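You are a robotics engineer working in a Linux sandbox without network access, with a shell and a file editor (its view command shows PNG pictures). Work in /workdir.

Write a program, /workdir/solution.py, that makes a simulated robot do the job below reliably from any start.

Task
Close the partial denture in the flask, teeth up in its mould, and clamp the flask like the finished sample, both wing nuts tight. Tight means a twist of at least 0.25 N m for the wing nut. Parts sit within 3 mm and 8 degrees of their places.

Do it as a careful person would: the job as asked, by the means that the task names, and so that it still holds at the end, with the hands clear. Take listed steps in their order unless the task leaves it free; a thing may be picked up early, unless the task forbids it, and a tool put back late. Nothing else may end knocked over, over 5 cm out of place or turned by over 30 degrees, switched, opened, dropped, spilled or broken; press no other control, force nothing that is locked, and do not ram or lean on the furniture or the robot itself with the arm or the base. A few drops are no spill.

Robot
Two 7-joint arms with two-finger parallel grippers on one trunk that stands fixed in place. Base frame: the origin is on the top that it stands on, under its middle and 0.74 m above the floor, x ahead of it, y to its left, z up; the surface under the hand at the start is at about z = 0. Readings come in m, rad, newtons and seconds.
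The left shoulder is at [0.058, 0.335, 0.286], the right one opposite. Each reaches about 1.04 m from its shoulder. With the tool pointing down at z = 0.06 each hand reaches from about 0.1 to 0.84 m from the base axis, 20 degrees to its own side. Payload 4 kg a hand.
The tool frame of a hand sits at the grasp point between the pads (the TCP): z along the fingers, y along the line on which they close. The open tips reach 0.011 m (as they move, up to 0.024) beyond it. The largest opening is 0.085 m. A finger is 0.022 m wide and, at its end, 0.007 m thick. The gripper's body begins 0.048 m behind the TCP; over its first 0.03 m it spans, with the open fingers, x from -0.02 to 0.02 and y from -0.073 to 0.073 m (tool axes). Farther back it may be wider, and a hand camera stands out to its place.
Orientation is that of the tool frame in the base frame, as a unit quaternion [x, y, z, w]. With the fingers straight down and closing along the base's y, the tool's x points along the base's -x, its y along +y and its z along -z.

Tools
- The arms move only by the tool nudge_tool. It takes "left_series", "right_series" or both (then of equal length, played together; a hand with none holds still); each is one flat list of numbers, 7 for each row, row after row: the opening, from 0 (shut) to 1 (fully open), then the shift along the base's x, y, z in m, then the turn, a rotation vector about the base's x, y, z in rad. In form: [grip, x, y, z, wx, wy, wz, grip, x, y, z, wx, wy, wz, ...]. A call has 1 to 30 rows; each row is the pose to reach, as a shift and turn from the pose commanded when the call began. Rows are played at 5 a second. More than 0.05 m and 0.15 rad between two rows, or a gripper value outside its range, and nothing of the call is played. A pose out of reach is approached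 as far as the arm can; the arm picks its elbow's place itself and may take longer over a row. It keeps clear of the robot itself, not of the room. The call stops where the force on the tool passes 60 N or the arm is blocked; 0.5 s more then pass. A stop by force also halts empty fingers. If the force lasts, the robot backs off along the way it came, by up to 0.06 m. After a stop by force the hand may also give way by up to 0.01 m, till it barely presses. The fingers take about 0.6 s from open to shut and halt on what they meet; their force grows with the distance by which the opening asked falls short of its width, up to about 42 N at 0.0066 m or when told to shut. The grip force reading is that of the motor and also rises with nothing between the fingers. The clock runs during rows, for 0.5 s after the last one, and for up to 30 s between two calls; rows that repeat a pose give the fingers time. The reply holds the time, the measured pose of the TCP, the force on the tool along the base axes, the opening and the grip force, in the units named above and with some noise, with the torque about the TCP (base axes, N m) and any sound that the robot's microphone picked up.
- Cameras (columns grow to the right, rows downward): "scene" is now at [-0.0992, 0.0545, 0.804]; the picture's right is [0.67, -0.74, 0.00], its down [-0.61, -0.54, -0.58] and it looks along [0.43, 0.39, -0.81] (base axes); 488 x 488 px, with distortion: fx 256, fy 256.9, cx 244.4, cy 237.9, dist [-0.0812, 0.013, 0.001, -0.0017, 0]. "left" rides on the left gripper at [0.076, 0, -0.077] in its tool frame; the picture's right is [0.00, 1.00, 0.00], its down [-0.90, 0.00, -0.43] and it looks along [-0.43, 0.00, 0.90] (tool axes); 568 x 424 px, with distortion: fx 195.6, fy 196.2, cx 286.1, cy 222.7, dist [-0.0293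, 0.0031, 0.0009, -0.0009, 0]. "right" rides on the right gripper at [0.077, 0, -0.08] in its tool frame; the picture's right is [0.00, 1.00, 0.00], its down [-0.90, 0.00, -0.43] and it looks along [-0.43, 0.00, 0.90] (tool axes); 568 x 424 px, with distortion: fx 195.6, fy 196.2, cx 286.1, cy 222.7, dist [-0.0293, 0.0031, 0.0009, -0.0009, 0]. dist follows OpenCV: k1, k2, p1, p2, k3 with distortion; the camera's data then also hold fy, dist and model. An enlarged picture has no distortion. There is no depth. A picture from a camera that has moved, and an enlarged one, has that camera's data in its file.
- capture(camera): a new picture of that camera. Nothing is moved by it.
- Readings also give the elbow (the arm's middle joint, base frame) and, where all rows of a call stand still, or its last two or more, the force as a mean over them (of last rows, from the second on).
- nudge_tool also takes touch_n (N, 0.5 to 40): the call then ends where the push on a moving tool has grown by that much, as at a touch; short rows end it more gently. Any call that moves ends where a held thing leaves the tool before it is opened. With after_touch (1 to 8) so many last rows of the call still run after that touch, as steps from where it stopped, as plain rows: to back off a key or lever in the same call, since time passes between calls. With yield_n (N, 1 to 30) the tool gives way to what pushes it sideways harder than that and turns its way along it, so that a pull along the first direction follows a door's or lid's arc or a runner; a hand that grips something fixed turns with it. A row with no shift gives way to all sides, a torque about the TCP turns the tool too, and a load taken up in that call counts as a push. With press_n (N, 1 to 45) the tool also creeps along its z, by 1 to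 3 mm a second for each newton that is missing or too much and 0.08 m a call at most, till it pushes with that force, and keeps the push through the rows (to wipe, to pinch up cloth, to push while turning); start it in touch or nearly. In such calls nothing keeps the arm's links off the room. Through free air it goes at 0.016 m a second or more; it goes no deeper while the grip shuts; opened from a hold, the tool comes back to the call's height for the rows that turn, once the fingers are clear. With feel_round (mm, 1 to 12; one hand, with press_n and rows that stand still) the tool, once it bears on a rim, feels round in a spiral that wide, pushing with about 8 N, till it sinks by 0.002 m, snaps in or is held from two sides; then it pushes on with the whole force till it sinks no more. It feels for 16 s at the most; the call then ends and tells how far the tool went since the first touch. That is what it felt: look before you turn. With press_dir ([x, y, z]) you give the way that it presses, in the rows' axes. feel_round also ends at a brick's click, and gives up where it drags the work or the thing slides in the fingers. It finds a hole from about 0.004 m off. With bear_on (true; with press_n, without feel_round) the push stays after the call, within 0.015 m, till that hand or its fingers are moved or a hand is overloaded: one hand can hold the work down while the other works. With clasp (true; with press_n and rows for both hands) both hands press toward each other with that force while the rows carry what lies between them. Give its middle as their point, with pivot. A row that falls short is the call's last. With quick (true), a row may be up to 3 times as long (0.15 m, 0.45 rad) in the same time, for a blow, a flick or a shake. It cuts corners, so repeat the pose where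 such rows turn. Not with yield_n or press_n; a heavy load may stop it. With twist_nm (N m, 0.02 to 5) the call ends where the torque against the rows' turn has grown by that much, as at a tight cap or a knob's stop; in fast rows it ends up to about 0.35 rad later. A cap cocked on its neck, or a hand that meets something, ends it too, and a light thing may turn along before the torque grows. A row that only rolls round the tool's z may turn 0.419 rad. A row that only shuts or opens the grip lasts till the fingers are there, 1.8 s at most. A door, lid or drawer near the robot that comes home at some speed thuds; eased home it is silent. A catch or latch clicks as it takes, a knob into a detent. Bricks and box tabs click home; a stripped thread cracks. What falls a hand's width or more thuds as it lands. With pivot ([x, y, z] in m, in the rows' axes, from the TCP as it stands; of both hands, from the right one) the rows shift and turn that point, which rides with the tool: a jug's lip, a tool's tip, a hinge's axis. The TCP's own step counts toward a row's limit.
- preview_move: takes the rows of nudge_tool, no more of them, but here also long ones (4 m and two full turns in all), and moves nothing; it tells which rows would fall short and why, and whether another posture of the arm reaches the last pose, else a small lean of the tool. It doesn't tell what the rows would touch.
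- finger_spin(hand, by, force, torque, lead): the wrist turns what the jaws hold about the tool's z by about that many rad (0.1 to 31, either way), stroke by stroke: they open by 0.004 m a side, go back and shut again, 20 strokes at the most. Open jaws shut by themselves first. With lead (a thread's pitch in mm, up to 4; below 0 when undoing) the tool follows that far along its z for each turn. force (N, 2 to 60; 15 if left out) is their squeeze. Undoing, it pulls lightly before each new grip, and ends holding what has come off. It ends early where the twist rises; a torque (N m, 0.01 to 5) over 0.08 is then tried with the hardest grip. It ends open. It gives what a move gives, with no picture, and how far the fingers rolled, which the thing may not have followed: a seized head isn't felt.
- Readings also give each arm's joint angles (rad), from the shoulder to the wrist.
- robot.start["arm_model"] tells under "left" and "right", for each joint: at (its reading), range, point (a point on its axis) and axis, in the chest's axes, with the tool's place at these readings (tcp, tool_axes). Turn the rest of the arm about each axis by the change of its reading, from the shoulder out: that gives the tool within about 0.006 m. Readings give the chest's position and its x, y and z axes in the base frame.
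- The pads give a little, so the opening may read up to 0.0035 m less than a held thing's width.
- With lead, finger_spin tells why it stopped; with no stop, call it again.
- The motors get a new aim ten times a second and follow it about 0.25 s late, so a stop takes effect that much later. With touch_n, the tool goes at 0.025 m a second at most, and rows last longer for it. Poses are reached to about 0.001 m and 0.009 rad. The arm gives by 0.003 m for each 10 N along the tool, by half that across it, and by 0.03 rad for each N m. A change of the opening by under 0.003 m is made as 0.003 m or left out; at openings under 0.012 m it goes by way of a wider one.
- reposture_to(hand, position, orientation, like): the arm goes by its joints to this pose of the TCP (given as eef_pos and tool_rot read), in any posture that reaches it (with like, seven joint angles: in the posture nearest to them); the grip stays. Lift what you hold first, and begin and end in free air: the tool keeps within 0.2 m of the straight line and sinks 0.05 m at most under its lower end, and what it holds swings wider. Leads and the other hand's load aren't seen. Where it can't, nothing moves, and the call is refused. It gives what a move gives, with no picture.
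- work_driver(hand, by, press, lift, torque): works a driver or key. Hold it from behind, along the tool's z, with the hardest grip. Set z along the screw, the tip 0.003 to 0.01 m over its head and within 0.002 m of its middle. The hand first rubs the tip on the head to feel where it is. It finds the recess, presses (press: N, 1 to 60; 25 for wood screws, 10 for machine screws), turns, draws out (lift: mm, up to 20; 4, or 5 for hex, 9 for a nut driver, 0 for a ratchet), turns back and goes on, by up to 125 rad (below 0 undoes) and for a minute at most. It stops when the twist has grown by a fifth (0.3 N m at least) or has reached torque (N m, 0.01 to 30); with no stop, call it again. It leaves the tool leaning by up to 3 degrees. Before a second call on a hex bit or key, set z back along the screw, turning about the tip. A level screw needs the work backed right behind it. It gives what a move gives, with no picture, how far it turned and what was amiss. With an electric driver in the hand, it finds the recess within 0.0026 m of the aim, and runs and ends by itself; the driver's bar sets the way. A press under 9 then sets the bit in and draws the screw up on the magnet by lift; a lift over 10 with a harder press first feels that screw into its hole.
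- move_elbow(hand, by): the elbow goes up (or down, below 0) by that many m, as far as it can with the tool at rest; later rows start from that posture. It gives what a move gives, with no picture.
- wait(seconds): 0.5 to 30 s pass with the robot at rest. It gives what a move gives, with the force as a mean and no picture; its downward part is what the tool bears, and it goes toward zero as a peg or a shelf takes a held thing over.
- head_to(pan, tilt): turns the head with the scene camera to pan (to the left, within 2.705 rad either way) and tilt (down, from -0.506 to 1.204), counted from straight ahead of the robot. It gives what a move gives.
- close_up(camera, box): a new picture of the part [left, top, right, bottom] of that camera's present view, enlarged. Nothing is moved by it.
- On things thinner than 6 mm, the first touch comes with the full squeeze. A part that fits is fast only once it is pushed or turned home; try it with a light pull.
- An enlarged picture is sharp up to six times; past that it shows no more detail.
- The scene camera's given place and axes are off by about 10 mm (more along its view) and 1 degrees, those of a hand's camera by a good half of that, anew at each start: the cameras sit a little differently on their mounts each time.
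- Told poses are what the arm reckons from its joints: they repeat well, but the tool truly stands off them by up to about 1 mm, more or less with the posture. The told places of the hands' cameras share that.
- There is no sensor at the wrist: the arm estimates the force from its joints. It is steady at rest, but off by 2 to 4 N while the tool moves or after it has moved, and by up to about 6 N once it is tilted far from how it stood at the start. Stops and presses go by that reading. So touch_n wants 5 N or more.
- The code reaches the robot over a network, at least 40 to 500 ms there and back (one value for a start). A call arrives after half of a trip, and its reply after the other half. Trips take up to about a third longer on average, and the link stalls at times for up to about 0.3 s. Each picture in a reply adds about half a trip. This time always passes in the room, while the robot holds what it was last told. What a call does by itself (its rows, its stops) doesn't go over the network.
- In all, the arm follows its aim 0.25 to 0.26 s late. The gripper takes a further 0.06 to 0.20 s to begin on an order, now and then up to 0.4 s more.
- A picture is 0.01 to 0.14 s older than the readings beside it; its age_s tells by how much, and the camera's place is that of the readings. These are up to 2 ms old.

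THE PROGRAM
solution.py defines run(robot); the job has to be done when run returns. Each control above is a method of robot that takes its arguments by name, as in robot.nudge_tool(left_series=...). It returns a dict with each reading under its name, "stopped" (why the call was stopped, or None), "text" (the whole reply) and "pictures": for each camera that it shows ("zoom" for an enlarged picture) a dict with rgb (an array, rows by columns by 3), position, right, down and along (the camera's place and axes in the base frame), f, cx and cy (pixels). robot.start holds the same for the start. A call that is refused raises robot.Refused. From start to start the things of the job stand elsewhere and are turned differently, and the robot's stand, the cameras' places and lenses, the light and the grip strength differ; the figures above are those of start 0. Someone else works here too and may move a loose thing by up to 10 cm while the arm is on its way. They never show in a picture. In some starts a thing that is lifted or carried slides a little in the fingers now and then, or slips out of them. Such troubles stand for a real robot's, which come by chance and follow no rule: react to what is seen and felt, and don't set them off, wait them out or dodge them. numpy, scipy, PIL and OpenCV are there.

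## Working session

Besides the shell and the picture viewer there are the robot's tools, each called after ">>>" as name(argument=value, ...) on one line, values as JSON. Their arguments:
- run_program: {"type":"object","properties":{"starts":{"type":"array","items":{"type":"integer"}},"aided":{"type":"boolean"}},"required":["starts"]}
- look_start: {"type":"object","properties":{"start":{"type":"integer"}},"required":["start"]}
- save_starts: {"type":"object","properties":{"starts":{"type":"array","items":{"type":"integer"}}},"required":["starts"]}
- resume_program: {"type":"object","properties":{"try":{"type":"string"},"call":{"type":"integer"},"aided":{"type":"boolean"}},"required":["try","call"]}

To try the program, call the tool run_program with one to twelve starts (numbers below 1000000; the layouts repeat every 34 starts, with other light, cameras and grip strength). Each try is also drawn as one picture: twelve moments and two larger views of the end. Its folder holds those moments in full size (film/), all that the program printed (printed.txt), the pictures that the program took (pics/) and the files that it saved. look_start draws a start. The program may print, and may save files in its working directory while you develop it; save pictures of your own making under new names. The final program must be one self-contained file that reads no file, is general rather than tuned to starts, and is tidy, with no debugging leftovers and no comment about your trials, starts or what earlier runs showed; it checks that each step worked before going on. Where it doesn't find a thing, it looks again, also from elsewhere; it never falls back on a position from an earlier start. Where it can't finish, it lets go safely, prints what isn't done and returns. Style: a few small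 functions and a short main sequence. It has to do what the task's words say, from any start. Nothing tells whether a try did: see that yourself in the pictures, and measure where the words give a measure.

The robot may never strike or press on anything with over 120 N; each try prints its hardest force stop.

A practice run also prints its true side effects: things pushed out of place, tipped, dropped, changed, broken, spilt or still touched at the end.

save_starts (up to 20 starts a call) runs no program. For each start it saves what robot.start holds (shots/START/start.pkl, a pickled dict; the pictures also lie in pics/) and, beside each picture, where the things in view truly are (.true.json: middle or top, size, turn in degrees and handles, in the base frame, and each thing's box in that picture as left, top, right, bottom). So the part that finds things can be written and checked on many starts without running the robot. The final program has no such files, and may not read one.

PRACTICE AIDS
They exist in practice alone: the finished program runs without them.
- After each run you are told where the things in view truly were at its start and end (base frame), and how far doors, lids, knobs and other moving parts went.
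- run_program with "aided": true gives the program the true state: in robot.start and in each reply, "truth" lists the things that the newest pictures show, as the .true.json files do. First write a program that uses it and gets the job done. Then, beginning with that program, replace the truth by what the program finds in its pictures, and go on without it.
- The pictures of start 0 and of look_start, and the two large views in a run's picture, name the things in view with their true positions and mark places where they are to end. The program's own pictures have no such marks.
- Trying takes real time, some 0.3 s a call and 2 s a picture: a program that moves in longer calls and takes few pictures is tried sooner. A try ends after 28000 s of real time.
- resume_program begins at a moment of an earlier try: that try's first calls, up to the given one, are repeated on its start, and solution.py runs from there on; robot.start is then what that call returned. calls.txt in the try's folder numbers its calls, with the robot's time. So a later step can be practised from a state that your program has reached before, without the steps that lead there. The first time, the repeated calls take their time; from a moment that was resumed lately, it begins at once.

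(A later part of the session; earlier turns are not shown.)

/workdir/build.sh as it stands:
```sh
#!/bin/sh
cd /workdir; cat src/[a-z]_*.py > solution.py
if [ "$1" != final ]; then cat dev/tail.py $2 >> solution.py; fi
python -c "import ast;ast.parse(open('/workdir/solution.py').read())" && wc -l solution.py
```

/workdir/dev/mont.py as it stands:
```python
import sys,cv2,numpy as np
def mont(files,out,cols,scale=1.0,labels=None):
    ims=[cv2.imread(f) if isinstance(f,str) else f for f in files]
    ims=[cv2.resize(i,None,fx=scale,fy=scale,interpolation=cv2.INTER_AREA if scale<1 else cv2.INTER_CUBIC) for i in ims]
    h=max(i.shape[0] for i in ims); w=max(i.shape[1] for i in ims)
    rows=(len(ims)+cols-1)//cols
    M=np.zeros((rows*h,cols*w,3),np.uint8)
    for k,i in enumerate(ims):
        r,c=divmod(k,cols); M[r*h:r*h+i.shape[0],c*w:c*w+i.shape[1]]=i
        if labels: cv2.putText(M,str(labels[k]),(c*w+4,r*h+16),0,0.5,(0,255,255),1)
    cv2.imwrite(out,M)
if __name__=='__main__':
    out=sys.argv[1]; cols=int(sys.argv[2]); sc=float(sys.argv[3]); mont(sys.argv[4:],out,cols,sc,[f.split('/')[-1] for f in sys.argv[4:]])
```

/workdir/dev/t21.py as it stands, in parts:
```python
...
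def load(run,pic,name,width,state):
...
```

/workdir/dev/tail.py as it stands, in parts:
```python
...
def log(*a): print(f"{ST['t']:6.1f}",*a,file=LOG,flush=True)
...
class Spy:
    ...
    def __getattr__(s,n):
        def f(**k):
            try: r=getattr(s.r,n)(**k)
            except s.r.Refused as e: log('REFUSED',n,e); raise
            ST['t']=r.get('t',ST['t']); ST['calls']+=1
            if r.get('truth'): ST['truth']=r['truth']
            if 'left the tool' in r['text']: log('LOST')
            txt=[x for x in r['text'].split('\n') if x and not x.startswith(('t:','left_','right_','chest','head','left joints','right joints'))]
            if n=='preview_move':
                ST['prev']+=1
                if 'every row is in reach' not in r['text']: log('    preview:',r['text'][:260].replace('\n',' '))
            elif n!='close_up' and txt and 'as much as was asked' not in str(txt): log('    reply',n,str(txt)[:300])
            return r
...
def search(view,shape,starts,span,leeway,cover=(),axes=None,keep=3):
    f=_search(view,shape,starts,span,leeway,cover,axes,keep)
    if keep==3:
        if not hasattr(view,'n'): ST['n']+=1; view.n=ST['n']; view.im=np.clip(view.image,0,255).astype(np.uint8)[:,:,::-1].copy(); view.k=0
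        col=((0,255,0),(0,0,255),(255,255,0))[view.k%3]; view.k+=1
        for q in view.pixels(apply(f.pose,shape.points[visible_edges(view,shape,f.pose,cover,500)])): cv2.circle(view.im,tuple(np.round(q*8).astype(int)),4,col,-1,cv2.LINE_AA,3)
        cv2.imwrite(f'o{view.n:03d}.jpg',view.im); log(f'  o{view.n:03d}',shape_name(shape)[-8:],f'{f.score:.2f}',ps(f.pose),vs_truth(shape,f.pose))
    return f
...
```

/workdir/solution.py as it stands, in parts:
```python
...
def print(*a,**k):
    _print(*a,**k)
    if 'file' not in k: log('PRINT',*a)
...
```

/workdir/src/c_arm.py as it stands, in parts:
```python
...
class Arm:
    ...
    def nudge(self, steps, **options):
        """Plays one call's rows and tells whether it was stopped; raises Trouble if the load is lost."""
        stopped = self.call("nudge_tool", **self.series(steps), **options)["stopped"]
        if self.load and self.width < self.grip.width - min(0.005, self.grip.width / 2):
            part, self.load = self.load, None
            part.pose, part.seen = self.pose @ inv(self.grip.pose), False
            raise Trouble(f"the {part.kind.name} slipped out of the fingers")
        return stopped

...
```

>>> run_program(starts=[4002,4010], aided=true)

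```text
start 4002: the program ran to its end; ended at 853 s after 631 calls; force stops 0; side effects: none; picture: runs/068_start4002/film.png
truly, at the start (base frame, m): flask clamp middle [0.455, 0.496, 0.047], turned 175.0 degrees; lower flask half middle [0.501, 0.355, 0.016], turned 90.0 degrees; partial denture middle [0.245, 0.595, 0.008], turned -137.0 degrees; flask ring middle [0.342, 0.691, 0.012], turned -105.0 degrees; flask lid middle [0.394, 0.378, 0.008], turned 154.0 degrees; pressure bar middle [0.256, 0.436, 0.005], turned 77.0 degrees; wing nut middle [0.343, 0.599, 0.009], turned 127.0 degrees; wing nut middle [0.21, 0.65, 0.009], turned -24.0 degrees; folded yellow t-shirt middle [0.352, -0.105, 0.031], turned 91.0 degrees; folded yellow t-shirt middle [0.349, -0.109, 0.01], turned 89.0 degrees; finished sample middle [0.104, 0.52, 0.049], turned 105.0 degrees
truly, at the end (base frame, m): flask clamp middle [0.454, 0.499, 0.047], turned 174.0 degrees; lower flask half middle [0.454, 0.499, 0.028], turned -6.0 degrees; partial denture middle [0.454, 0.499, 0.037], turned -6.0 degrees; flask ring middle [0.454, 0.499, 0.046], turned 174.0 degrees; flask lid middle [0.454, 0.499, 0.059], turned 174.0 degrees; pressure bar middle [0.455, 0.499, 0.072], turned -6.0 degrees; wing nut middle [0.512, 0.493, 0.087], turned -154.0 degrees; wing nut middle [0.397, 0.505, 0.087], turned -150.0 degrees; finished sample middle [0.104, 0.52, 0.049], turned 105.0 degrees; sample sign middle [-0.011, 0.52, 0.081], turned 90.0 degrees
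truly, parts that move: teal box right back ear turns from 90 (shut) to 0 (open) degrees: 0 at the start, 0 to 0 on the way, 0 at the end
Trouble: the wing nut slipped out of the fingers
The denture is closed in the flask, and both wing nuts are tight.

start 4010: the program ran to its end; ended at 1063 s after 703 calls; force stops 0; side effects: none; picture: runs/068_start4010/film.png
truly, at the start (base frame, m): flask clamp middle [0.121, 0.639, 0.047], turned -132.0 degrees; lower flask half middle [0.329, 0.363, 0.016], turned -72.0 degrees; partial denture middle [0.366, 0.579, 0.008], turned 163.0 degrees; flask ring middle [0.33, 0.493, 0.012], turned 112.0 degrees; flask lid middle [0.009, 0.212, 0.008], turned 34.0 degrees; pressure bar middle [0.209, 0.366, 0.005], turned 90.0 degrees; wing nut middle [0.322, 0.706, 0.009], turned -146.0 degrees; wing nut middle [0.128, 0.445, 0.009], turned -166.0 degrees; folded yellow t-shirt middle [0.202, -0.155, 0.031], turned 91.0 degrees; folded yellow t-shirt middle [0.199, -0.159, 0.01], turned 89.0 degrees
truly, at the end (base frame, m): flask clamp middle [0.117, 0.643, 0.047], turned -131.0 degrees; lower flask half middle [0.117, 0.643, 0.028], turned 50.0 degrees; partial denture middle [0.117, 0.642, 0.037], turned 51.0 degrees; flask ring middle [0.117, 0.643, 0.046], turned 50.0 degrees; flask lid middle [0.117, 0.643, 0.059], turned 50.0 degrees; pressure bar middle [0.117, 0.643, 0.072], turned 49.0 degrees; wing nut middle [0.079, 0.599, 0.087], turned -78.0 degrees
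Trouble: the flask lid slipped out of the fingers
Trouble: the flask lid slipped out of the fingers
Trouble: the wing nut slipped out of the fingers
The denture is closed in the flask, and both wing nuts are tight.
```

```bash
cd /workdir && ./build.sh final && cmp solution.py final_v3.py.txt; python - <<'E'
import json,glob,re,os
fs=sorted(glob.glob('runs/066_start4010/pics/*_zoom.json'),key=lambda f:int(os.path.basename(f).split('_')[0]))
for f in fs:
    d=json.load(open(f)); n=int(os.path.basename(f).split('_')[0])
    if n>270 and d['position'][2]<0.35: print(n,d['position'],[round(a,2) for a in d['along']],d['f'])
E
grep -n "LOST\|PRINT\|MOVE\|ANY" runs/068_start4010/log.txt | cut -c1-190
```

```text
1942 solution.py
280 [0.4418, 0.0923, 0.1562] [-0.33, -0.27, -0.9] 657.4
298 [0.093, 0.0197, 0.2894] [0.4, 0.16, -0.9] 394.2
301 [0.1531, 0.1711, 0.2893] [0.18, -0.39, -0.9] 395.6
304 [0.3057, 0.1166, 0.2891] [-0.39, -0.19, -0.9] 396.8
308 [0.2581, -0.0391, 0.2891] [-0.21, 0.38, -0.9] 394.9
348 [0.2924, 0.0667, 0.1266] [-0.71, -0.0, -0.7] 716.7
364 [0.3303, 0.2913, 0.2906] [0.11, -0.41, -0.9] 398.2
367 [0.4715, 0.2125, 0.2899] [-0.41, -0.13, -0.9] 397.7
370 [0.3972, 0.0669, 0.29] [-0.14, 0.41, -0.9] 397.7
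374 [0.2517, 0.1356, 0.2902] [0.4, 0.16, -0.9] 398.1
384 [0.3411, 0.0754, 0.0874] [0.16, 0.9, -0.41] 765.1
408 [0.306, 0.0888, 0.2897] [-0.21, 0.38, -0.9] 396.3
411 [0.3556, 0.2439, 0.2886] [-0.39, -0.19, -0.9] 396.3
414 [0.2043, 0.2988, 0.2896] [0.17, -0.39, -0.9] 394.7
417 [0.1424, 0.1485, 0.2887] [0.4, 0.16, -0.9] 393.1
433 [0.3084, 0.0695, 0.0884] [0.02, 0.91, -0.42] 768.4
478 [0.3298, 0.2915, 0.2897] [0.11, -0.42, -0.9] 397.7
481 [0.472, 0.2124, 0.2903] [-0.41, -0.13, -0.9] 397.7
484 [0.3994, 0.0677, 0.2893] [-0.14, 0.41, -0.9] 396.3
487 [0.2519, 0.1349, 0.29] [0.4, 0.16, -0.9] 398.6
534 [0.3201, 0.0707, 0.2904] [-0.12, -0.41, -0.9] 397.5
537 [0.4002, -0.0704, 0.2903] [-0.41, 0.11, -0.9] 398.4
540 [0.2617, -0.1558, 0.2895] [0.09, 0.43, -0.9] 398.2
544 [0.1722, -0.0203, 0.2911] [0.42, -0.07, -0.91] 402.5
553 [0.3208, 0.0714, 0.2901] [-0.12, -0.41, -0.9] 398.7
556 [0.4009, -0.0704, 0.2899] [-0.42, 0.11, -0.9] 397.4
559 [0.262, -0.1551, 0.2899] [0.1, 0.42, -0.9] 399.1
562 [0.1728, -0.021, 0.2894] [0.42, -0.07, -0.9] 400.2
571 [0.3216, 0.0712, 0.29] [-0.13, -0.41, -0.9] 397.4
574 [0.4012, -0.0709, 0.2899] [-0.42, 0.11, -0.9] 397.8
577 [0.2627, -0.1549, 0.2903] [0.09, 0.42, -0.9] 399.1
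580 [0.1733, -0.0209, 0.2904] [0.42, -0.08, -0.9] 400.9
605 [0.321, 0.0712, 0.2903] [-0.12, -0.41, -0.9] 398.2
608 [0.3999, -0.0712, 0.2899] [-0.41, 0.11, -0.9] 397.7
611 [0.2625, -0.1549, 0.2895] [0.09, 0.42, -0.9] 397.8
615 [0.1727, -0.0204, 0.291] [0.42, -0.08, -0.91] 402.5
624 [0.3215, 0.0709, 0.2899] [-0.12, -0.41, -0.9] 397.7
627 [0.401, -0.0703, 0.2905] [-0.42, 0.11, -0.9] 399.1
630 [0.2617, -0.156, 0.2894] [0.1, 0.42, -0.9] 398.2
633 [0.1725, -0.0204, 0.2899] [0.42, -0.08, -0.9] 401.0
642 [0.3209, 0.0704, 0.2909] [-0.12, -0.41, -0.91] 398.4
645 [0.4007, -0.0705, 0.2895] [-0.42, 0.11, -0.9] 397.4
649 [0.2615, -0.1554, 0.2903] [0.1, 0.42, -0.9] 399.6
652 [0.1729, -0.0204, 0.2901] [0.42, -0.07, -0.9] 400.7
677 [0.3216, 0.0704, 0.2895] [-0.13, -0.41, -0.9] 396.5
680 [0.4007, -0.0702, 0.2905] [-0.42, 0.11, -0.9] 398.6
684 [0.2616, -0.1552, 0.2895] [0.1, 0.42, -0.9] 398.4
687 [0.1727, -0.02, 0.2902] [0.42, -0.08, -0.9] 400.9
696 [0.32, 0.0701, 0.2907] [-0.12, -0.41, -0.9] 397.7
699 [0.4017, -0.0711, 0.2898] [-0.42, 0.11, -0.9] 398.2
702 [0.2615, -0.1554, 0.29] [0.09, 0.42, -0.9] 399.4
706 [0.1729, -0.0198, 0.2905] [0.42, -0.08, -0.9] 400.9
715 [0.321, 0.0706, 0.2907] [-0.13, -0.41, -0.9] 397.8
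718 [0.3999, -0.0705, 0.2899] [-0.41, 0.11, -0.9] 398.1
721 [0.2621, -0.156, 0.29] [0.1, 0.42, -0.9] 399.6
725 [0.1714, -0.0205, 0.2899] [0.43, -0.07, -0.9] 401.0
750 [0.3218, 0.0716, 0.2899] [-0.12, -0.42, -0.9] 398.1
753 [0.4003, -0.071, 0.2906] [-0.41, 0.11, -0.91] 399.4
756 [0.2613, -0.1556, 0.2894] [0.1, 0.42, -0.9] 399.0
760 [0.1725, -0.0212, 0.2903] [0.43, -0.07, -0.9] 401.4
769 [0.3213, 0.0713, 0.2903] [-0.12, -0.41, -0.9] 398.7
772 [0.3994, -0.0712, 0.2906] [-0.41, 0.11, -0.9] 398.2
775 [0.2621, -0.1551, 0.2897] [0.1, 0.42, -0.9] 398.1
778 [0.1714, -0.0207, 0.2892] [0.43, -0.07, -0.9] 400.7
786 [0.3216, 0.0713, 0.2893] [-0.12, -0.41, -0.9] 397.7
789 [0.4007, -0.0712, 0.2901] [-0.41, 0.11, -0.9] 398.2
794 [0.2626, -0.1551, 0.2898] [0.09, 0.42, -0.9] 399.1
797 [0.1719, -0.0214, 0.2909] [0.43, -0.07, -0.9] 402.3
26:  90.4 MOVE lower flask half left seat w56 r0.27 tw-79 lean-0 -> r0.31 tw-31 [121.6 638.7 12.0 | 47.9 0.0 0.0] (real 104s, previews 13)
45: 127.1 MOVE denture left seat w10 r0.39 tw-59 lean-0 -> r0.32 tw149 [121.0 638.9 30.3 | 47.7 0.0 0.0] (real 147s, previews 17)
66: 162.8 MOVE flask ring left seat w56 r0.32 tw81 lean-0 -> r0.31 tw-31 [120.6 638.7 34.0 | 47.8 0.0 0.0] (real 189s, previews 21)
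84: 198.8 MOVE flask lid right relay w56 r0.54 tw118 lean-0 -> r0.45 tw12 [230.4 83.1 0.0 | -100.0 0.0 0.0] (real 227s, previews 26)
94: 243.9 MOVE flask lid left seat w56 r0.30 tw-45 lean-0 -> r0.32 tw-31 [120.2 639.2 52.0 | 47.7 0.0 0.0] (real 266s, previews 31)
100: 266.6 LOST
102: 266.6 PRINT Trouble: the flask lid slipped out of the fingers
107: 288.0 ANY1 flask lid 4 892 1.01 [356.7 268.3 -0.2 | -56.9 0.4 -0.4] err [-0.2 -0.7 -0.7] yaw 0 tilt 0 (real 334s)
109: 288.0 MOVE flask lid left seat w56 r0.30 tw-45 lean-0 -> r0.32 tw-31 [120.2 639.2 52.0 | 47.7 0.0 0.0] (real 351s, previews 39)
120: 343.9 LOST
122: 343.9 PRINT Trouble: the flask lid slipped out of the fingers
127: 364.7 ANY2 flask lid 4 987 0.80 [121.3 639.0 52.3 | 48.4 -0.4 -0.5] err [ 0.2  0.  -0.2] yaw 0 tilt 0 (real 435s)
129: 364.7 MOVE flask lid left seat w56 r0.31 tw-31 lean0 -> r0.31 tw-31 [120.2 639.1 52.0 | 47.5 0.0 0.0] (real 454s, previews 47)
134: 406.9 MOVE pressure bar right relay w22 r0.59 tw15 lean15 -> r0.60 tw18 [359.8 320.0 0.0 | 80.0 0.0 0.0] (real 464s, previews 51)
143: 450.9 MOVE pressure bar left seat w22 r0.30 tw82 lean-0 -> r0.31 tw-32 [120.4 638.9 67.0 | 47.2 0.0 0.0] (real 502s, previews 56)
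160: 480.0 MOVE wing nut left setup w40 r0.51 tw56 lean-20 -> r0.58 tw136 [158.3 758.9 2.7 | -80.0 -0.0 20.0] (real 539s, previews 60)
168: 503.2 MOVE wing nut left seat w17 r0.44 tw23 lean-0 -> r0.27 tw52 [82.1 596.3 84.5 | -42.4 0.0 0.0] (real 561s, previews 64)
237: 672.3 MOVE wing nut left relay w18 r0.32 tw-17 lean-40 -> r0.38 tw-64 [242.7 610.8 8.5 | 140.0 0.0 90.0] (real 833s, previews 68)
245: 697.0 MOVE wing nut left setup w40 r0.46 tw-5 lean-20 -> r0.57 tw133 [123.9 765.3 2.7 | -80.0 -0.0 20.0] (real 866s, previews 72)
250: 711.7 LOST
252: 711.7 PRINT Trouble: the wing nut slipped out of the fingers
257: 733.7 ANY3 wing nut 4 554 0.84 [254.2 624.7 13.9 | 131.4 -2.0 125.4] err [ 0.5  0.5 -0.2] yaw -1 tilt 126 (real 920s)
259: 733.7 MOVE wing nut left relay w40 r0.39 tw-12 lean-5 -> r0.49 tw105 [282.1 749.9 8.5 | -120.0 0.0 90.0] (real 938s, previews 79)
267: 785.3 MOVE wing nut left setup w40 r0.50 tw73 lean-20 -> r0.50 tw119 [-15.5 763.5 2.7 | -80.0 -0.0 20.0] (real 963s, previews 83)
275: 808.9 MOVE wing nut left seat w17 r0.44 tw0 lean-0 -> r0.37 tw62 [159.2 681.3 84.5 | -43.6 0.0 0.0] (real 986s, previews 87)
389:1056.3 PRINT The denture is closed in the flask, and both wing nuts are tight.
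```

```bash
cd /workdir/runs/066_start4010/pics; python /workdir/dev/mont.py /workdir/dev/m.png 4 0.6 280_zoom.png 301_zoom.png 348_zoom.png 367_zoom.png 384_zoom.png 411_zoom.png 433_zoom.png 481_zoom.png 534_zoom.png 537_zoom.png 540_zoom.png 544_zoom.png; awk '$2>560 && $2<800' ../calls.txt | grep -v "close_up" | tr '\n' ';' | sed 's/nudge_tool/n/g; s/preview_move/p/g'
```

```text
378 578.7 s p;379 583.2 s n;380 587.8 s n;381 591.1 s n;382 591.2 s p;383 591.3 s p;384 591.4 s p;385 591.5 s p;386 591.6 s p;387 591.8 s p;388 592.0 s p;389 596.5 s n;390 601.1 s n;391 601.9 s n;393 603.9 s n;394 605.9 s n;395 607.2 s n;396 608.6 s n;397 608.7 s p;398 608.8 s p;399 608.9 s p;400 609.0 s p;401 609.2 s p;402 609.3 s p;403 609.4 s p;404 609.5 s p;405 614.1 s n;406 616.8 s n;407 618.4 s move_elbow;408 618.7 s p;409 618.8 s p;410 623.3 s n;411 625.7 s n;412 626.8 s n;413 628.0 s n;414 628.3 s p;415 632.8 s n;416 635.0 s n;417 636.5 s n;424 637.1 s p;425 640.1 s n;432 643.4 s p;433 648.1 s n;434 649.2 s n;436 649.4 s p;437 653.8 s n;439 654.0 s p;440 658.3 s n;442 658.5 s p;443 662.5 s n;445 681.5 s p;446 686.0 s n;447 690.6 s n;448 691.3 s n;455 692.0 s p;456 694.9 s n;463 695.5 s p;464 698.5 s n;471 699.1 s p;472 703.8 s n;473 705.4 s n;474 705.5 s p;475 710.1 s n;476 711.7 s n;483 714.6 s p;484 719.3 s n;485 720.9 s n;486 721.0 s p;487 726.3 s n;488 729.0 s n;490 729.1 s p;491 733.1 s n;493 733.3 s p;494 737.2 s n;496 737.4 s p;497 741.4 s n;498 743.8 s move_elbow;500 759.9 s p;501 764.5 s n;502 769.0 s n;503 771.8 s n;504 773.7 s p;505 778.2 s n;506 780.2 s n;508 780.4 s p;509 784.3 s n;511 784.5 s p;512 788.5 s n;514 788.7 s p;515 792.6 s n;
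```

View /workdir/dev/m.png

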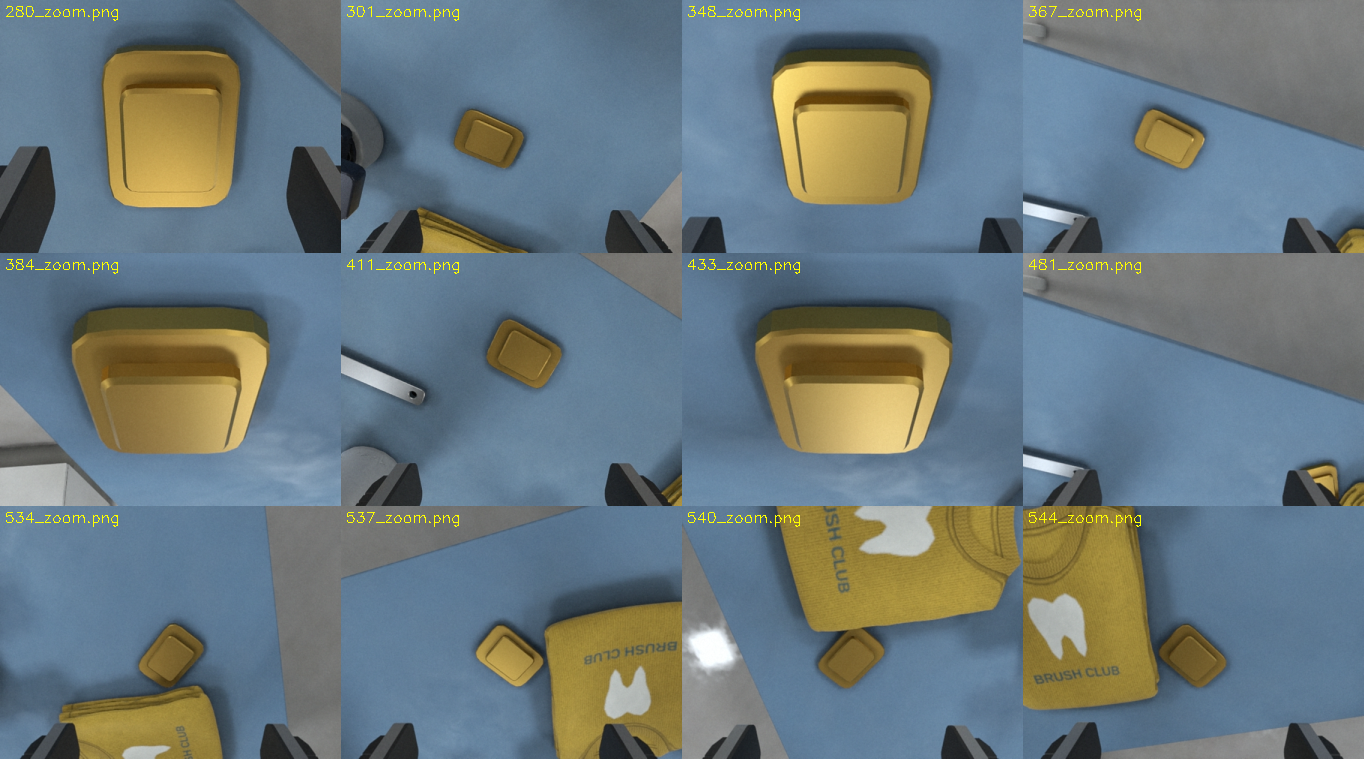

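```bash
cd /workdir && sed -n 1,262p src/a_geometry.py | grep -v "^$" | sed -n 1,215p; grep -n STATE runs/068_start4010/log.txt | head -8; awk '$2>225 && $2<600' runs/066_start4010/calls.txt | grep -v "close_up" | tr '\n' ';' | sed 's/ s nudge_tool/n/g; s/ s preview_move/p/g'
```

```text
"""Closes the partial denture in its flask and clamps the flask with the bar and both wing nuts.
The parts are found with the hand cameras by fitting their known shapes to the edges in the
pictures. Poses are 4 x 4 matrices in the base frame; lengths are in m, shapes are drawn in mm.
"""
from contextlib import suppress
from dataclasses import dataclass, field
from functools import cache, lru_cache
from itertools import islice, product
import cv2
import numpy as np
from numpy.linalg import inv, norm
from scipy.ndimage import binary_fill_holes, maximum_filter1d
from scipy.spatial import KDTree
from scipy.spatial.transform import Rotation as Rot
class Trouble(Exception):
    """A step did not work out; it may be tried again."""
class Blocked(Trouble):
    """A hand has met something."""
class NoWay(Trouble):
    """An arm cannot get to a place from where it is."""
# ---------------------------------------------------------------- poses
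def frame(place=(0, 0, 0), turn=(0, 0, 0)):
    pose = np.eye(4)
    pose[:3, 3], pose[:3, :3] = place, Rot.from_rotvec(turn).as_matrix()
    return pose
def flat(x, y, yaw, z=0.0):
    return frame((x, y, z), (0, 0, yaw))
def down(place, yaw, lean=0.0):
    """The tool pointing down; a positive lean turns it about its closing line, camera uppermost."""
    return frame(place, (0, 0, yaw)) @ frame(turn=(0, np.pi + lean, 0))
def shifted(pose, step):
    return frame(step) @ pose
def raised(pose, height):
    return shifted(pose, (0, 0, height))
def apply(pose, points):
    return np.asarray(points) @ pose[:3, :3].T + pose[:3, 3]
def change(a, b):
    """The shift and the rotation vector, in base axes, that take pose a to pose b."""
    return np.r_[b[:3, 3] - a[:3, 3], Rot.from_matrix(b[:3, :3] @ a[:3, :3].T).as_rotvec()]
def changed(pose, by):
    return frame(pose[:3, 3] + by[:3], by[3:]) @ frame(-pose[:3, 3]) @ pose
def heading(pose):
    return np.arctan2(-pose[0, 1], pose[1, 1])
def leaning(tool):
    return np.arctan2(tool[2, 0], -tool[2, 2])
def levelled(pose, height=0.0):
    return flat(*pose[:2, 3], heading(pose), height)
def upright(pose):
    return pose[2, 2] > 0.8
def stands(pose):
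    return pose[2, 2] > 0.9995 and pose[2, 3] < 0.003
def wrap(angle):
    return (angle + np.pi) % (2 * np.pi) - np.pi
def unit(v):
    return v / np.maximum(norm(v, axis=-1, keepdims=True), 1e-12)
HALF_TURN = flat(0, 0, np.pi)
# ---------------------------------------------------------------- shapes
def rounded(corners, radius, steps=3):
    corners, t = np.array(corners, float), np.linspace(0, 1, steps + 1)[:, None]
    return np.vstack([b + radius * ((1 - t) ** 2 * unit(a - b) + t ** 2 * unit(c - b))
                      for a, b, c in zip(np.roll(corners, 1, 0), corners, np.roll(corners, -1, 0))])
def oblong(a, b, radius, narrow=None, steps=3):
    narrow = narrow or b
    return rounded([(a, -b), (a, b), (-a, narrow), (-a, -narrow)], radius, steps)
def circle(radius, x=0.0):
    t = np.arange(20) * np.pi / 10
    return np.c_[x + radius * np.cos(t), radius * np.sin(t)]
def loft(*levels, foot=False, top=False):
    """The faces that join outlines, each given with its height."""
    rings = [np.c_[outline, np.full(len(outline), z)] for outline, z in levels]
    walls = [np.array([a[i - 1], a[i], b[i], b[i - 1]])
             for a, b in zip(rings, rings[1:]) for i in range(len(a))]
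    return walls + [rings[0][::-1]] * foot + [rings[-1]] * top
def lathe(x, *profile, top=False):
    return loft(*[(circle(radius, x), z) for radius, z in profile], top=top)
def triangles(faces):
    return np.array([(f[0], f[i], f[i + 1]) for f in faces for i in range(1, len(f) - 1)]) / 1000
class Shape:
    """A mesh, with points along its edges and the normals of the two faces that meet there."""
    def __init__(self, faces, spacing):
        edges, rows = {}, []
        for face in faces:
            ahead = np.roll(face, -1, 0)
            normal = unit(np.cross(face, ahead).sum(0))
            for a, b in zip(face, ahead):
                edges.setdefault(frozenset((tuple(a.round(4)), tuple(b.round(4)))), [a, b]).append(normal)
        for a, b, *normals in edges.values():
            count = max(1, round(norm(b - a) / spacing))
            sharp = len(normals) == 1 or normals[0] @ normals[-1] < 0.8
            rows += [np.r_[(a + (b - a) * (i + 0.5) / count) / 1000, unit(b - a), normals[0], normals[-1], sharp]
                     for i in range(count)]
        self.points, self.tangents, self.left, self.right, sharp = np.hsplit(np.array(rows), [3, 6, 9, 12])
        self.sharp, self.triangles, self.tree = sharp[:, 0] > 0, triangles(faces), KDTree(self.points)
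def flask_wall(low, high):
    outer, inset = oblong(39, 28, 14), oblong(38, 27, 13.4)
    return (inset, low), (outer, low + 1), (outer, high - 1), (inset, high)
def clamp_faces():
    faces = loft((oblong(74, 40, 8.2), 0.3), (oblong(74, 40, 8.2), 11.7), top=True)
    faces += loft((oblong(44, 33, 2), 12), (oblong(44, 33, 2), 15.7), (oblong(41.7, 30.7, 0.3), 16),
                  (oblong(40, 29, 0.3), 14.6), (oblong(40, 29, 0.3), 12))
    for x in (-58, 58):
        faces += lathe(x, (3.6, 12), (3.6, 65)) + lathe(x, (4, 65), (4, 92.6), (3, 93.6), top=True)
    return faces
def mould_faces(*surround):
    hollow = oblong(18.6, 8.35, 2.5, 5.25)
    return loft(*surround, (oblong(19.4, 9.15, 3, 6.05), 22), (hollow, 20.9), (hollow, 17.8), top=True)
def lower_faces():
    faces = loft(*flask_wall(0, 22), (oblong(26, 21, 7), 22), foot=True) + mould_faces((oblong(25.99, 21, 7), 22))
    for x in (-32.5, 32.5):
        faces += lathe(x, (2.45, 22), (2.45, 30.6), (1.25, 32), top=True)
    return faces
def denture_faces():
    gum = oblong(18.05, 7.65, 2.65, 4.65)
    faces = loft((gum, 0.3), (gum, 6), (oblong(16.8, 6.4, 2.15, 3.4), 7.2), foot=True, top=True)
    for x, a, b in ((-14, 3.3, 3.95), (-7, 3.3, 3.95), (1.8, 5.25, 4.9), (12.2, 5.25, 4.9)):
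        tooth = oblong(a, b, 0.95 * min(a, b), steps=4)
        faces += loft(*[(k * tooth + (x, 0), z) for k, z in
                        ((0.94, 7.2), (1, 9.8), (0.97, 12.2), (0.84, 14.1), (0.6, 14.9), (0.2, 15.1))], top=True)
    return faces
def ring_faces():
    window, mouth = oblong(26, 21, 7), oblong(26.8, 21.8, 7.5)
    faces = loft((mouth, 0), *flask_wall(0, 24), (mouth, 24), (window, 23.2), (window, 0.8), (mouth, 0))
    return faces + [f for x in (-32.5, 32.5) for f in lathe(x, (3.8, 24), (2.7, 22.9))]
def lid_faces():
    plug = oblong(25, 20, 7)
    return loft((plug, 0), (plug, 6), foot=True) + loft(*flask_wall(6, 15), foot=True, top=True)
def bar_faces():
    faces = loft((oblong(71, 11, 6.4), 0.3), (oblong(71, 11, 6.4), 9.8), foot=True, top=True)
    return faces + [f for x in (-58, 58) for f in lathe(x, (5.1, 10), (4.4, 9.3))]
def nut_faces():
    faces = lathe(0, (7.9, 0), (8.5, 0.6), (8.5, 11.4), (7.9, 12), (5.2, 12), (4.3, 11.1), (4.3, 0.9), (5.2, 0),
                  (7.9, 0))
    rim = np.array([(8.3, 1.8), (15, 5), (20, 15), (18, 21), (12, 20), (7.6, 12)])
    side = np.array([(8.3, 2.7), (14.4, 5.6), (19.1, 15), (17.4, 20.1), (12.5, 19.3), (8.3, 11.6)])
    wing = loft((side, -1.7), (rim, -0.9), (rim, 0.9), (side, 1.7), foot=True, top=True)
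    return faces + [f[:, [0, 2, 1]] * (s, -s, 1) for s in (1, -1) for f in wing]
def stack_faces(count):
    """The clamp with so many parts in their places."""
    layers = [(clamp_faces, 0, 0), (lower_faces, 0, 12), (denture_faces, 0, 30), (ring_faces, 0, 34),
              (lid_faces, 0, 52), (bar_faces, 0, 67), (nut_faces, -58, 77), (nut_faces, 58, 77)]
    return [face + (x, 0, z) for faces, x, z in layers[:count + 1] if faces is not denture_faces for face in faces()]
def fingertip(width):
    """How far the fingertips reach beyond the TCP at this opening."""
    return np.sqrt(0.0575 ** 2 - (width / 2 - 0.0055) ** 2) - 0.033
def finger_triangles(width):
    """Both fingers, a little enlarged, in the tool frame."""
    y, z = 500 * width, 1000 * fingertip(width)
    sections = ((20, 0, 36, z - 70), (20, 0, 24, z - 42), (12, -0.5, 16, z - 36), (12, -0.5, 8.5, z + 1))
    finger = loft(*[(np.array([(a, y + b), (a, y + c), (-a, y + c), (-a, y + b)]), h) for a, b, c, h in sections],
                  foot=True, top=True)
    return triangles(finger + [f * (-1, -1, 1) for f in finger])
def pad_edges(width):
    """Points and tangents, in the tool frame, of the edges of both finger pads that the camera sees."""
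    lines = [((10.9, y, -4.9), (10.9, y, -37.5)) for y in (0.05, 1.55, 6.65)]
    lines += [((10.9, y, -37.5), (-10.9, y, -37.5)) for y in (0, 1.5)]
    lines += [((-10.9, 0.05, -4.9), (-10.9, 0.05, -37.5)), ((6, 0.07, 0), (-6, 0.07, 0)),
              ((10.23, 0.07, -2.45), (10.23, 6.7, -2.45))]
    a, b = np.array(lines).transpose(1, 0, 2) / 1000
    points = (a + np.linspace(0.08, 0.92, 14)[:, None, None] * (b - a)).reshape(-1, 3)
    points, tangents = points + (0, width / 2, fingertip(width)), np.tile(unit(b - a), (14, 1))
    return np.vstack([points, points * (1, -1, 1)]), np.vstack([tangents, tangents * (1, -1, 1)])
@cache
def hand_points(width):
    """Points on the fingers, the gripper's body, what is mounted on it and the wrist, in the tool frame."""
    y, tip = 500 * width, 1000 * fingertip(width)
    finger = [(x, y + out, tip - back) for x, back in ((-6, 0), (6, 0), *product((-11, 11), (5, 15, 25, 35)))
              for out in (0, 8)]
    links = [(x, k * np.interp(back, (42, 50, 84), (y + 24, y + 31, 64 + y / 5)), tip - back)
             for x in (-20, -10, 0, 10, 20) for back in (42, 58, 70, 84, 98)
             for k in (np.linspace(0, 1, 8) if back > 50 else (0.6, 0.8, 1))]
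    body = [(*p, -back) for back in range(85, 360, 15) for p in circle(38 if back < 170 else 48)]
    camera = [(*(p + (81, 0)), -88 + 30 * np.sin(up)) for up in np.linspace(-1.4, 1.4, 9)
              for p in circle(30 * np.cos(up))]
    boxes = [*product((-32, -43, -55), (5, 16), range(-122, -76, 15)),
             *product((50, 63, 77), range(0, 50, 12), (-128, -158))]
    side = np.array(finger + links + boxes)
    return np.vstack([side, side * (1, -1, 1), body, camera]) / 1000
24:  60.6 STATE 76
44: 127.1 STATE 107
65: 162.8 STATE 134
82: 193.4 STATE 159
91: 232.0 STATE 180
108: 288.0 STATE 216
128: 364.7 STATE 251
132: 401.9 STATE 257
178 225.9n;179 226.1p;180 228.2n;181 229.8n;183 230.0p;184 230.2p;185 231.7 s move_elbow;186 231.8p;187 232.0p;188 232.2p;189 233.1 s move_elbow;190 233.2p;191 233.5p;192 238.0n;193 242.6n;194 243.5n;196 260.7p;197 260.8p;198 260.9p;199 265.0n;201 267.0n;202 269.0n;203 269.9n;204 270.9n;205 272.5n;206 273.9n;207 274.0p;208 278.6n;209 279.9n;210 281.8n;211 282.9n;212 284.1n;213 284.2p;214 288.8n;215 292.6n;216 292.7p;217 297.2n;218 298.2n;219 299.3n;221 299.5p;222 303.9n;224 304.1p;225 308.4n;226 311.4 s move_elbow;228 311.6p;229 315.6n;231 343.9p;232 348.5n;233 353.0n;234 355.4n;235 355.5p;236 356.1p;237 356.6p;238 356.8p;239 356.9p;240 357.2p;241 357.4p;242 357.6p;243 357.7p;244 357.8p;245 362.4n;246 366.0n;248 368.0n;249 370.0n;250 370.9n;251 371.9n;252 373.2n;253 374.6n;254 374.7p;255 379.3n;256 383.8n;257 384.8n;258 386.7n;259 387.9n;260 389.0n;261 389.1p;262 393.5n;263 394.6n;265 394.8p;266 398.8n;268 399.0p;269 402.9n;271 403.1p;272 407.1n;274 425.1p;275 430.4n;276 432.3n;277 432.4p;278 432.5p;279 432.6p;280 432.8p;281 432.9p;282 433.0p;283 433.2p;284 433.2p;285 433.4p;286 433.5p;287 433.6p;288 433.7p;289 433.9p;290 434.0p;291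 434.2p;292 434.4p;293 434.6p;294 435.1p;295 435.3p;296 435.6p;297 435.7p;298 435.9p;299 436.0p;300 436.2p;301 436.3p;302 436.4p;303 436.5p;304 436.9p;305 437.2p;306 437.6p;307 438.1p;308 438.1p;309 438.2p;310 442.9n;311 444.5n;313 446.5n;314 448.5n;315 449.4n;316 451.3n;317 452.6n;318 452.7p;319 457.4n;320 459.6n;321 461.4n;322 462.7n;323 463.9n;324 464.0p;325 467.1n;326 468.5n;328 468.6p;329 473.0n;331 473.2p;332 477.5n;334 477.7p;335 481.7n;337 510.3p;338 510.4p;339 510.5p;340 510.6p;341 510.8p;342 510.9p;343 511.0p;344 514.5n;346 516.6n;347 518.5n;348 519.5n;349 520.8n;350 522.2n;351 522.3p;352 522.4p;353 522.5p;354 522.6p;355 522.8p;356 522.9p;357 523.0p;358 523.1p;359 525.1n;360 526.3n;361 527.5n;362 527.6p;363 532.3n;364 536.2n;365 536.4p;366 541.0n;367 545.4n;369 545.6p;370 549.5n;372 549.7p;373 553.7n;375 553.9p;376 557.8n;378 578.7p;379 583.2n;380 587.8n;381 591.1n;382 591.2p;383 591.3p;384 591.4p;385 591.5p;386 591.6p;387 591.8p;388 592.0p;389 596.5n;
```

```bash
cd /workdir && cp -r src src_bak15 && python - <<'E'
import glob,pickle,re,cv2,numpy as np
CELL,CORNER=0.003,np.array([-0.6,-1.2])
out=[];cl=[]
for d in sorted(glob.glob('runs/06[458]_*')):
    try: others,table=pickle.load(open(d+'/map.pkl','rb'))
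    except Exception: continue
    m=CELL*cv2.distanceTransform((table&(others==0)).astype(np.uint8),cv2.DIST_L2,5)
    e=CELL*cv2.distanceTransform((table).astype(np.uint8),cv2.DIST_L2,5)
    for l in open(d+'/log.txt'):
        if ' MOVE ' in l:
            x,y=map(float,re.search(r'\[(\S+) (\S+) ',l).groups()); i,j=np.round((np.array([x,y])/1000-CORNER)/CELL).astype(int)
            if ' seat ' not in l: out.append((m[i,j],e[i,j]))
            elif 'nut' in l: cl.append(e[i,j])
out=np.array(out); print(len(out),np.percentile(out,[5,10,25,50,75],axis=0).round(3).T); print(np.percentile(cl,[0,5,10,25,50,75]).round(3))
E
cat dev/ed.py; cat dev/x_drop.py | head -40
```

```text
154 [[0.024 0.027 0.039 0.105 0.154]
 [0.024 0.027 0.039 0.115 0.237]]
[0.03  0.043 0.062 0.114 0.168 0.203]
def sub(p,*pairs):
    p='/workdir/src/'+p if '/' not in p else p
    s=open(p).read()
    for a,b in zip(pairs[::2],pairs[1::2]):
        assert s.count(a)==1,(p,a,s.count(a)); s=s.replace(a,b)
    open(p,'w').write(s)
def fn(p,name,new):
    """replace a top-level def/class (or method, if new is indented) by name"""
    import re
    p='/workdir/src/'+p if '/' not in p else p
    s=open(p).read(); ind=re.match(' *',new.lstrip('\n')).group() if new.strip() else ''
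    m=re.search(r'^(?:%s@.*\n)*%s(?:def|class) %s\b.*\n(?:(?:%s .*)?\n)*'%(ind,ind,name,ind),s,re.M); assert m,name
    tail=m.group()[len(m.group().rstrip('\n')):]
    open(p,'w').write(s[:m.start()]+(new.strip('\n')+tail if new.strip() else '')+s[m.end():])

DICE=np.random.default_rng(int(os.getcwd().split('start')[-1])); DROPS={}
_travel2=travel
def travel(bench,arm,goal):
    part=arm.load
    if part and part is not bench.clamp and DROPS.get(id(part),0)<1+(part.kind in (DENTURE,)) and DICE.random()<.8:
        path=route(bench.room(without=[part]),arm,goal,arm.grip.width,load_points(part,arm.grip))
        if path:
            DROPS[id(part)]=DROPS.get(id(part),0)+1
            k=DICE.integers(2,len(path)+1); arm.play(path[:k]); log('DROP',part.kind.name,k,len(path),ps(arm.pose@inv(arm.grip.pose)))
            arm.opening=min(WIDEST,arm.grip.width+.008); arm.load=None
            part.pose,part.seen=arm.pose@inv(arm.grip.pose),False
            arm.nudge([change(arm.pose,p) for p in (path+path[-1:]*3)[k:k+2]]); arm.jaws(arm.opening)
            raise Trouble(f'the {part.kind.name} was dropped for a test')
    return _travel2(bench,arm,goal)
def do_job(bench):
    repeat(bench, lambda: survey(bench), lambda: bench.worker, tries=3)
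    for part in bench.flask:
        repeat(bench, lambda: bring_on(bench, bench.clamp if clamp_is_awkward(bench) else part), lambda: part.seated)
    for nut in bench.nuts[:1]:
        repeat(bench, lambda: bring_on(bench, nut), lambda: nut.seated)
```

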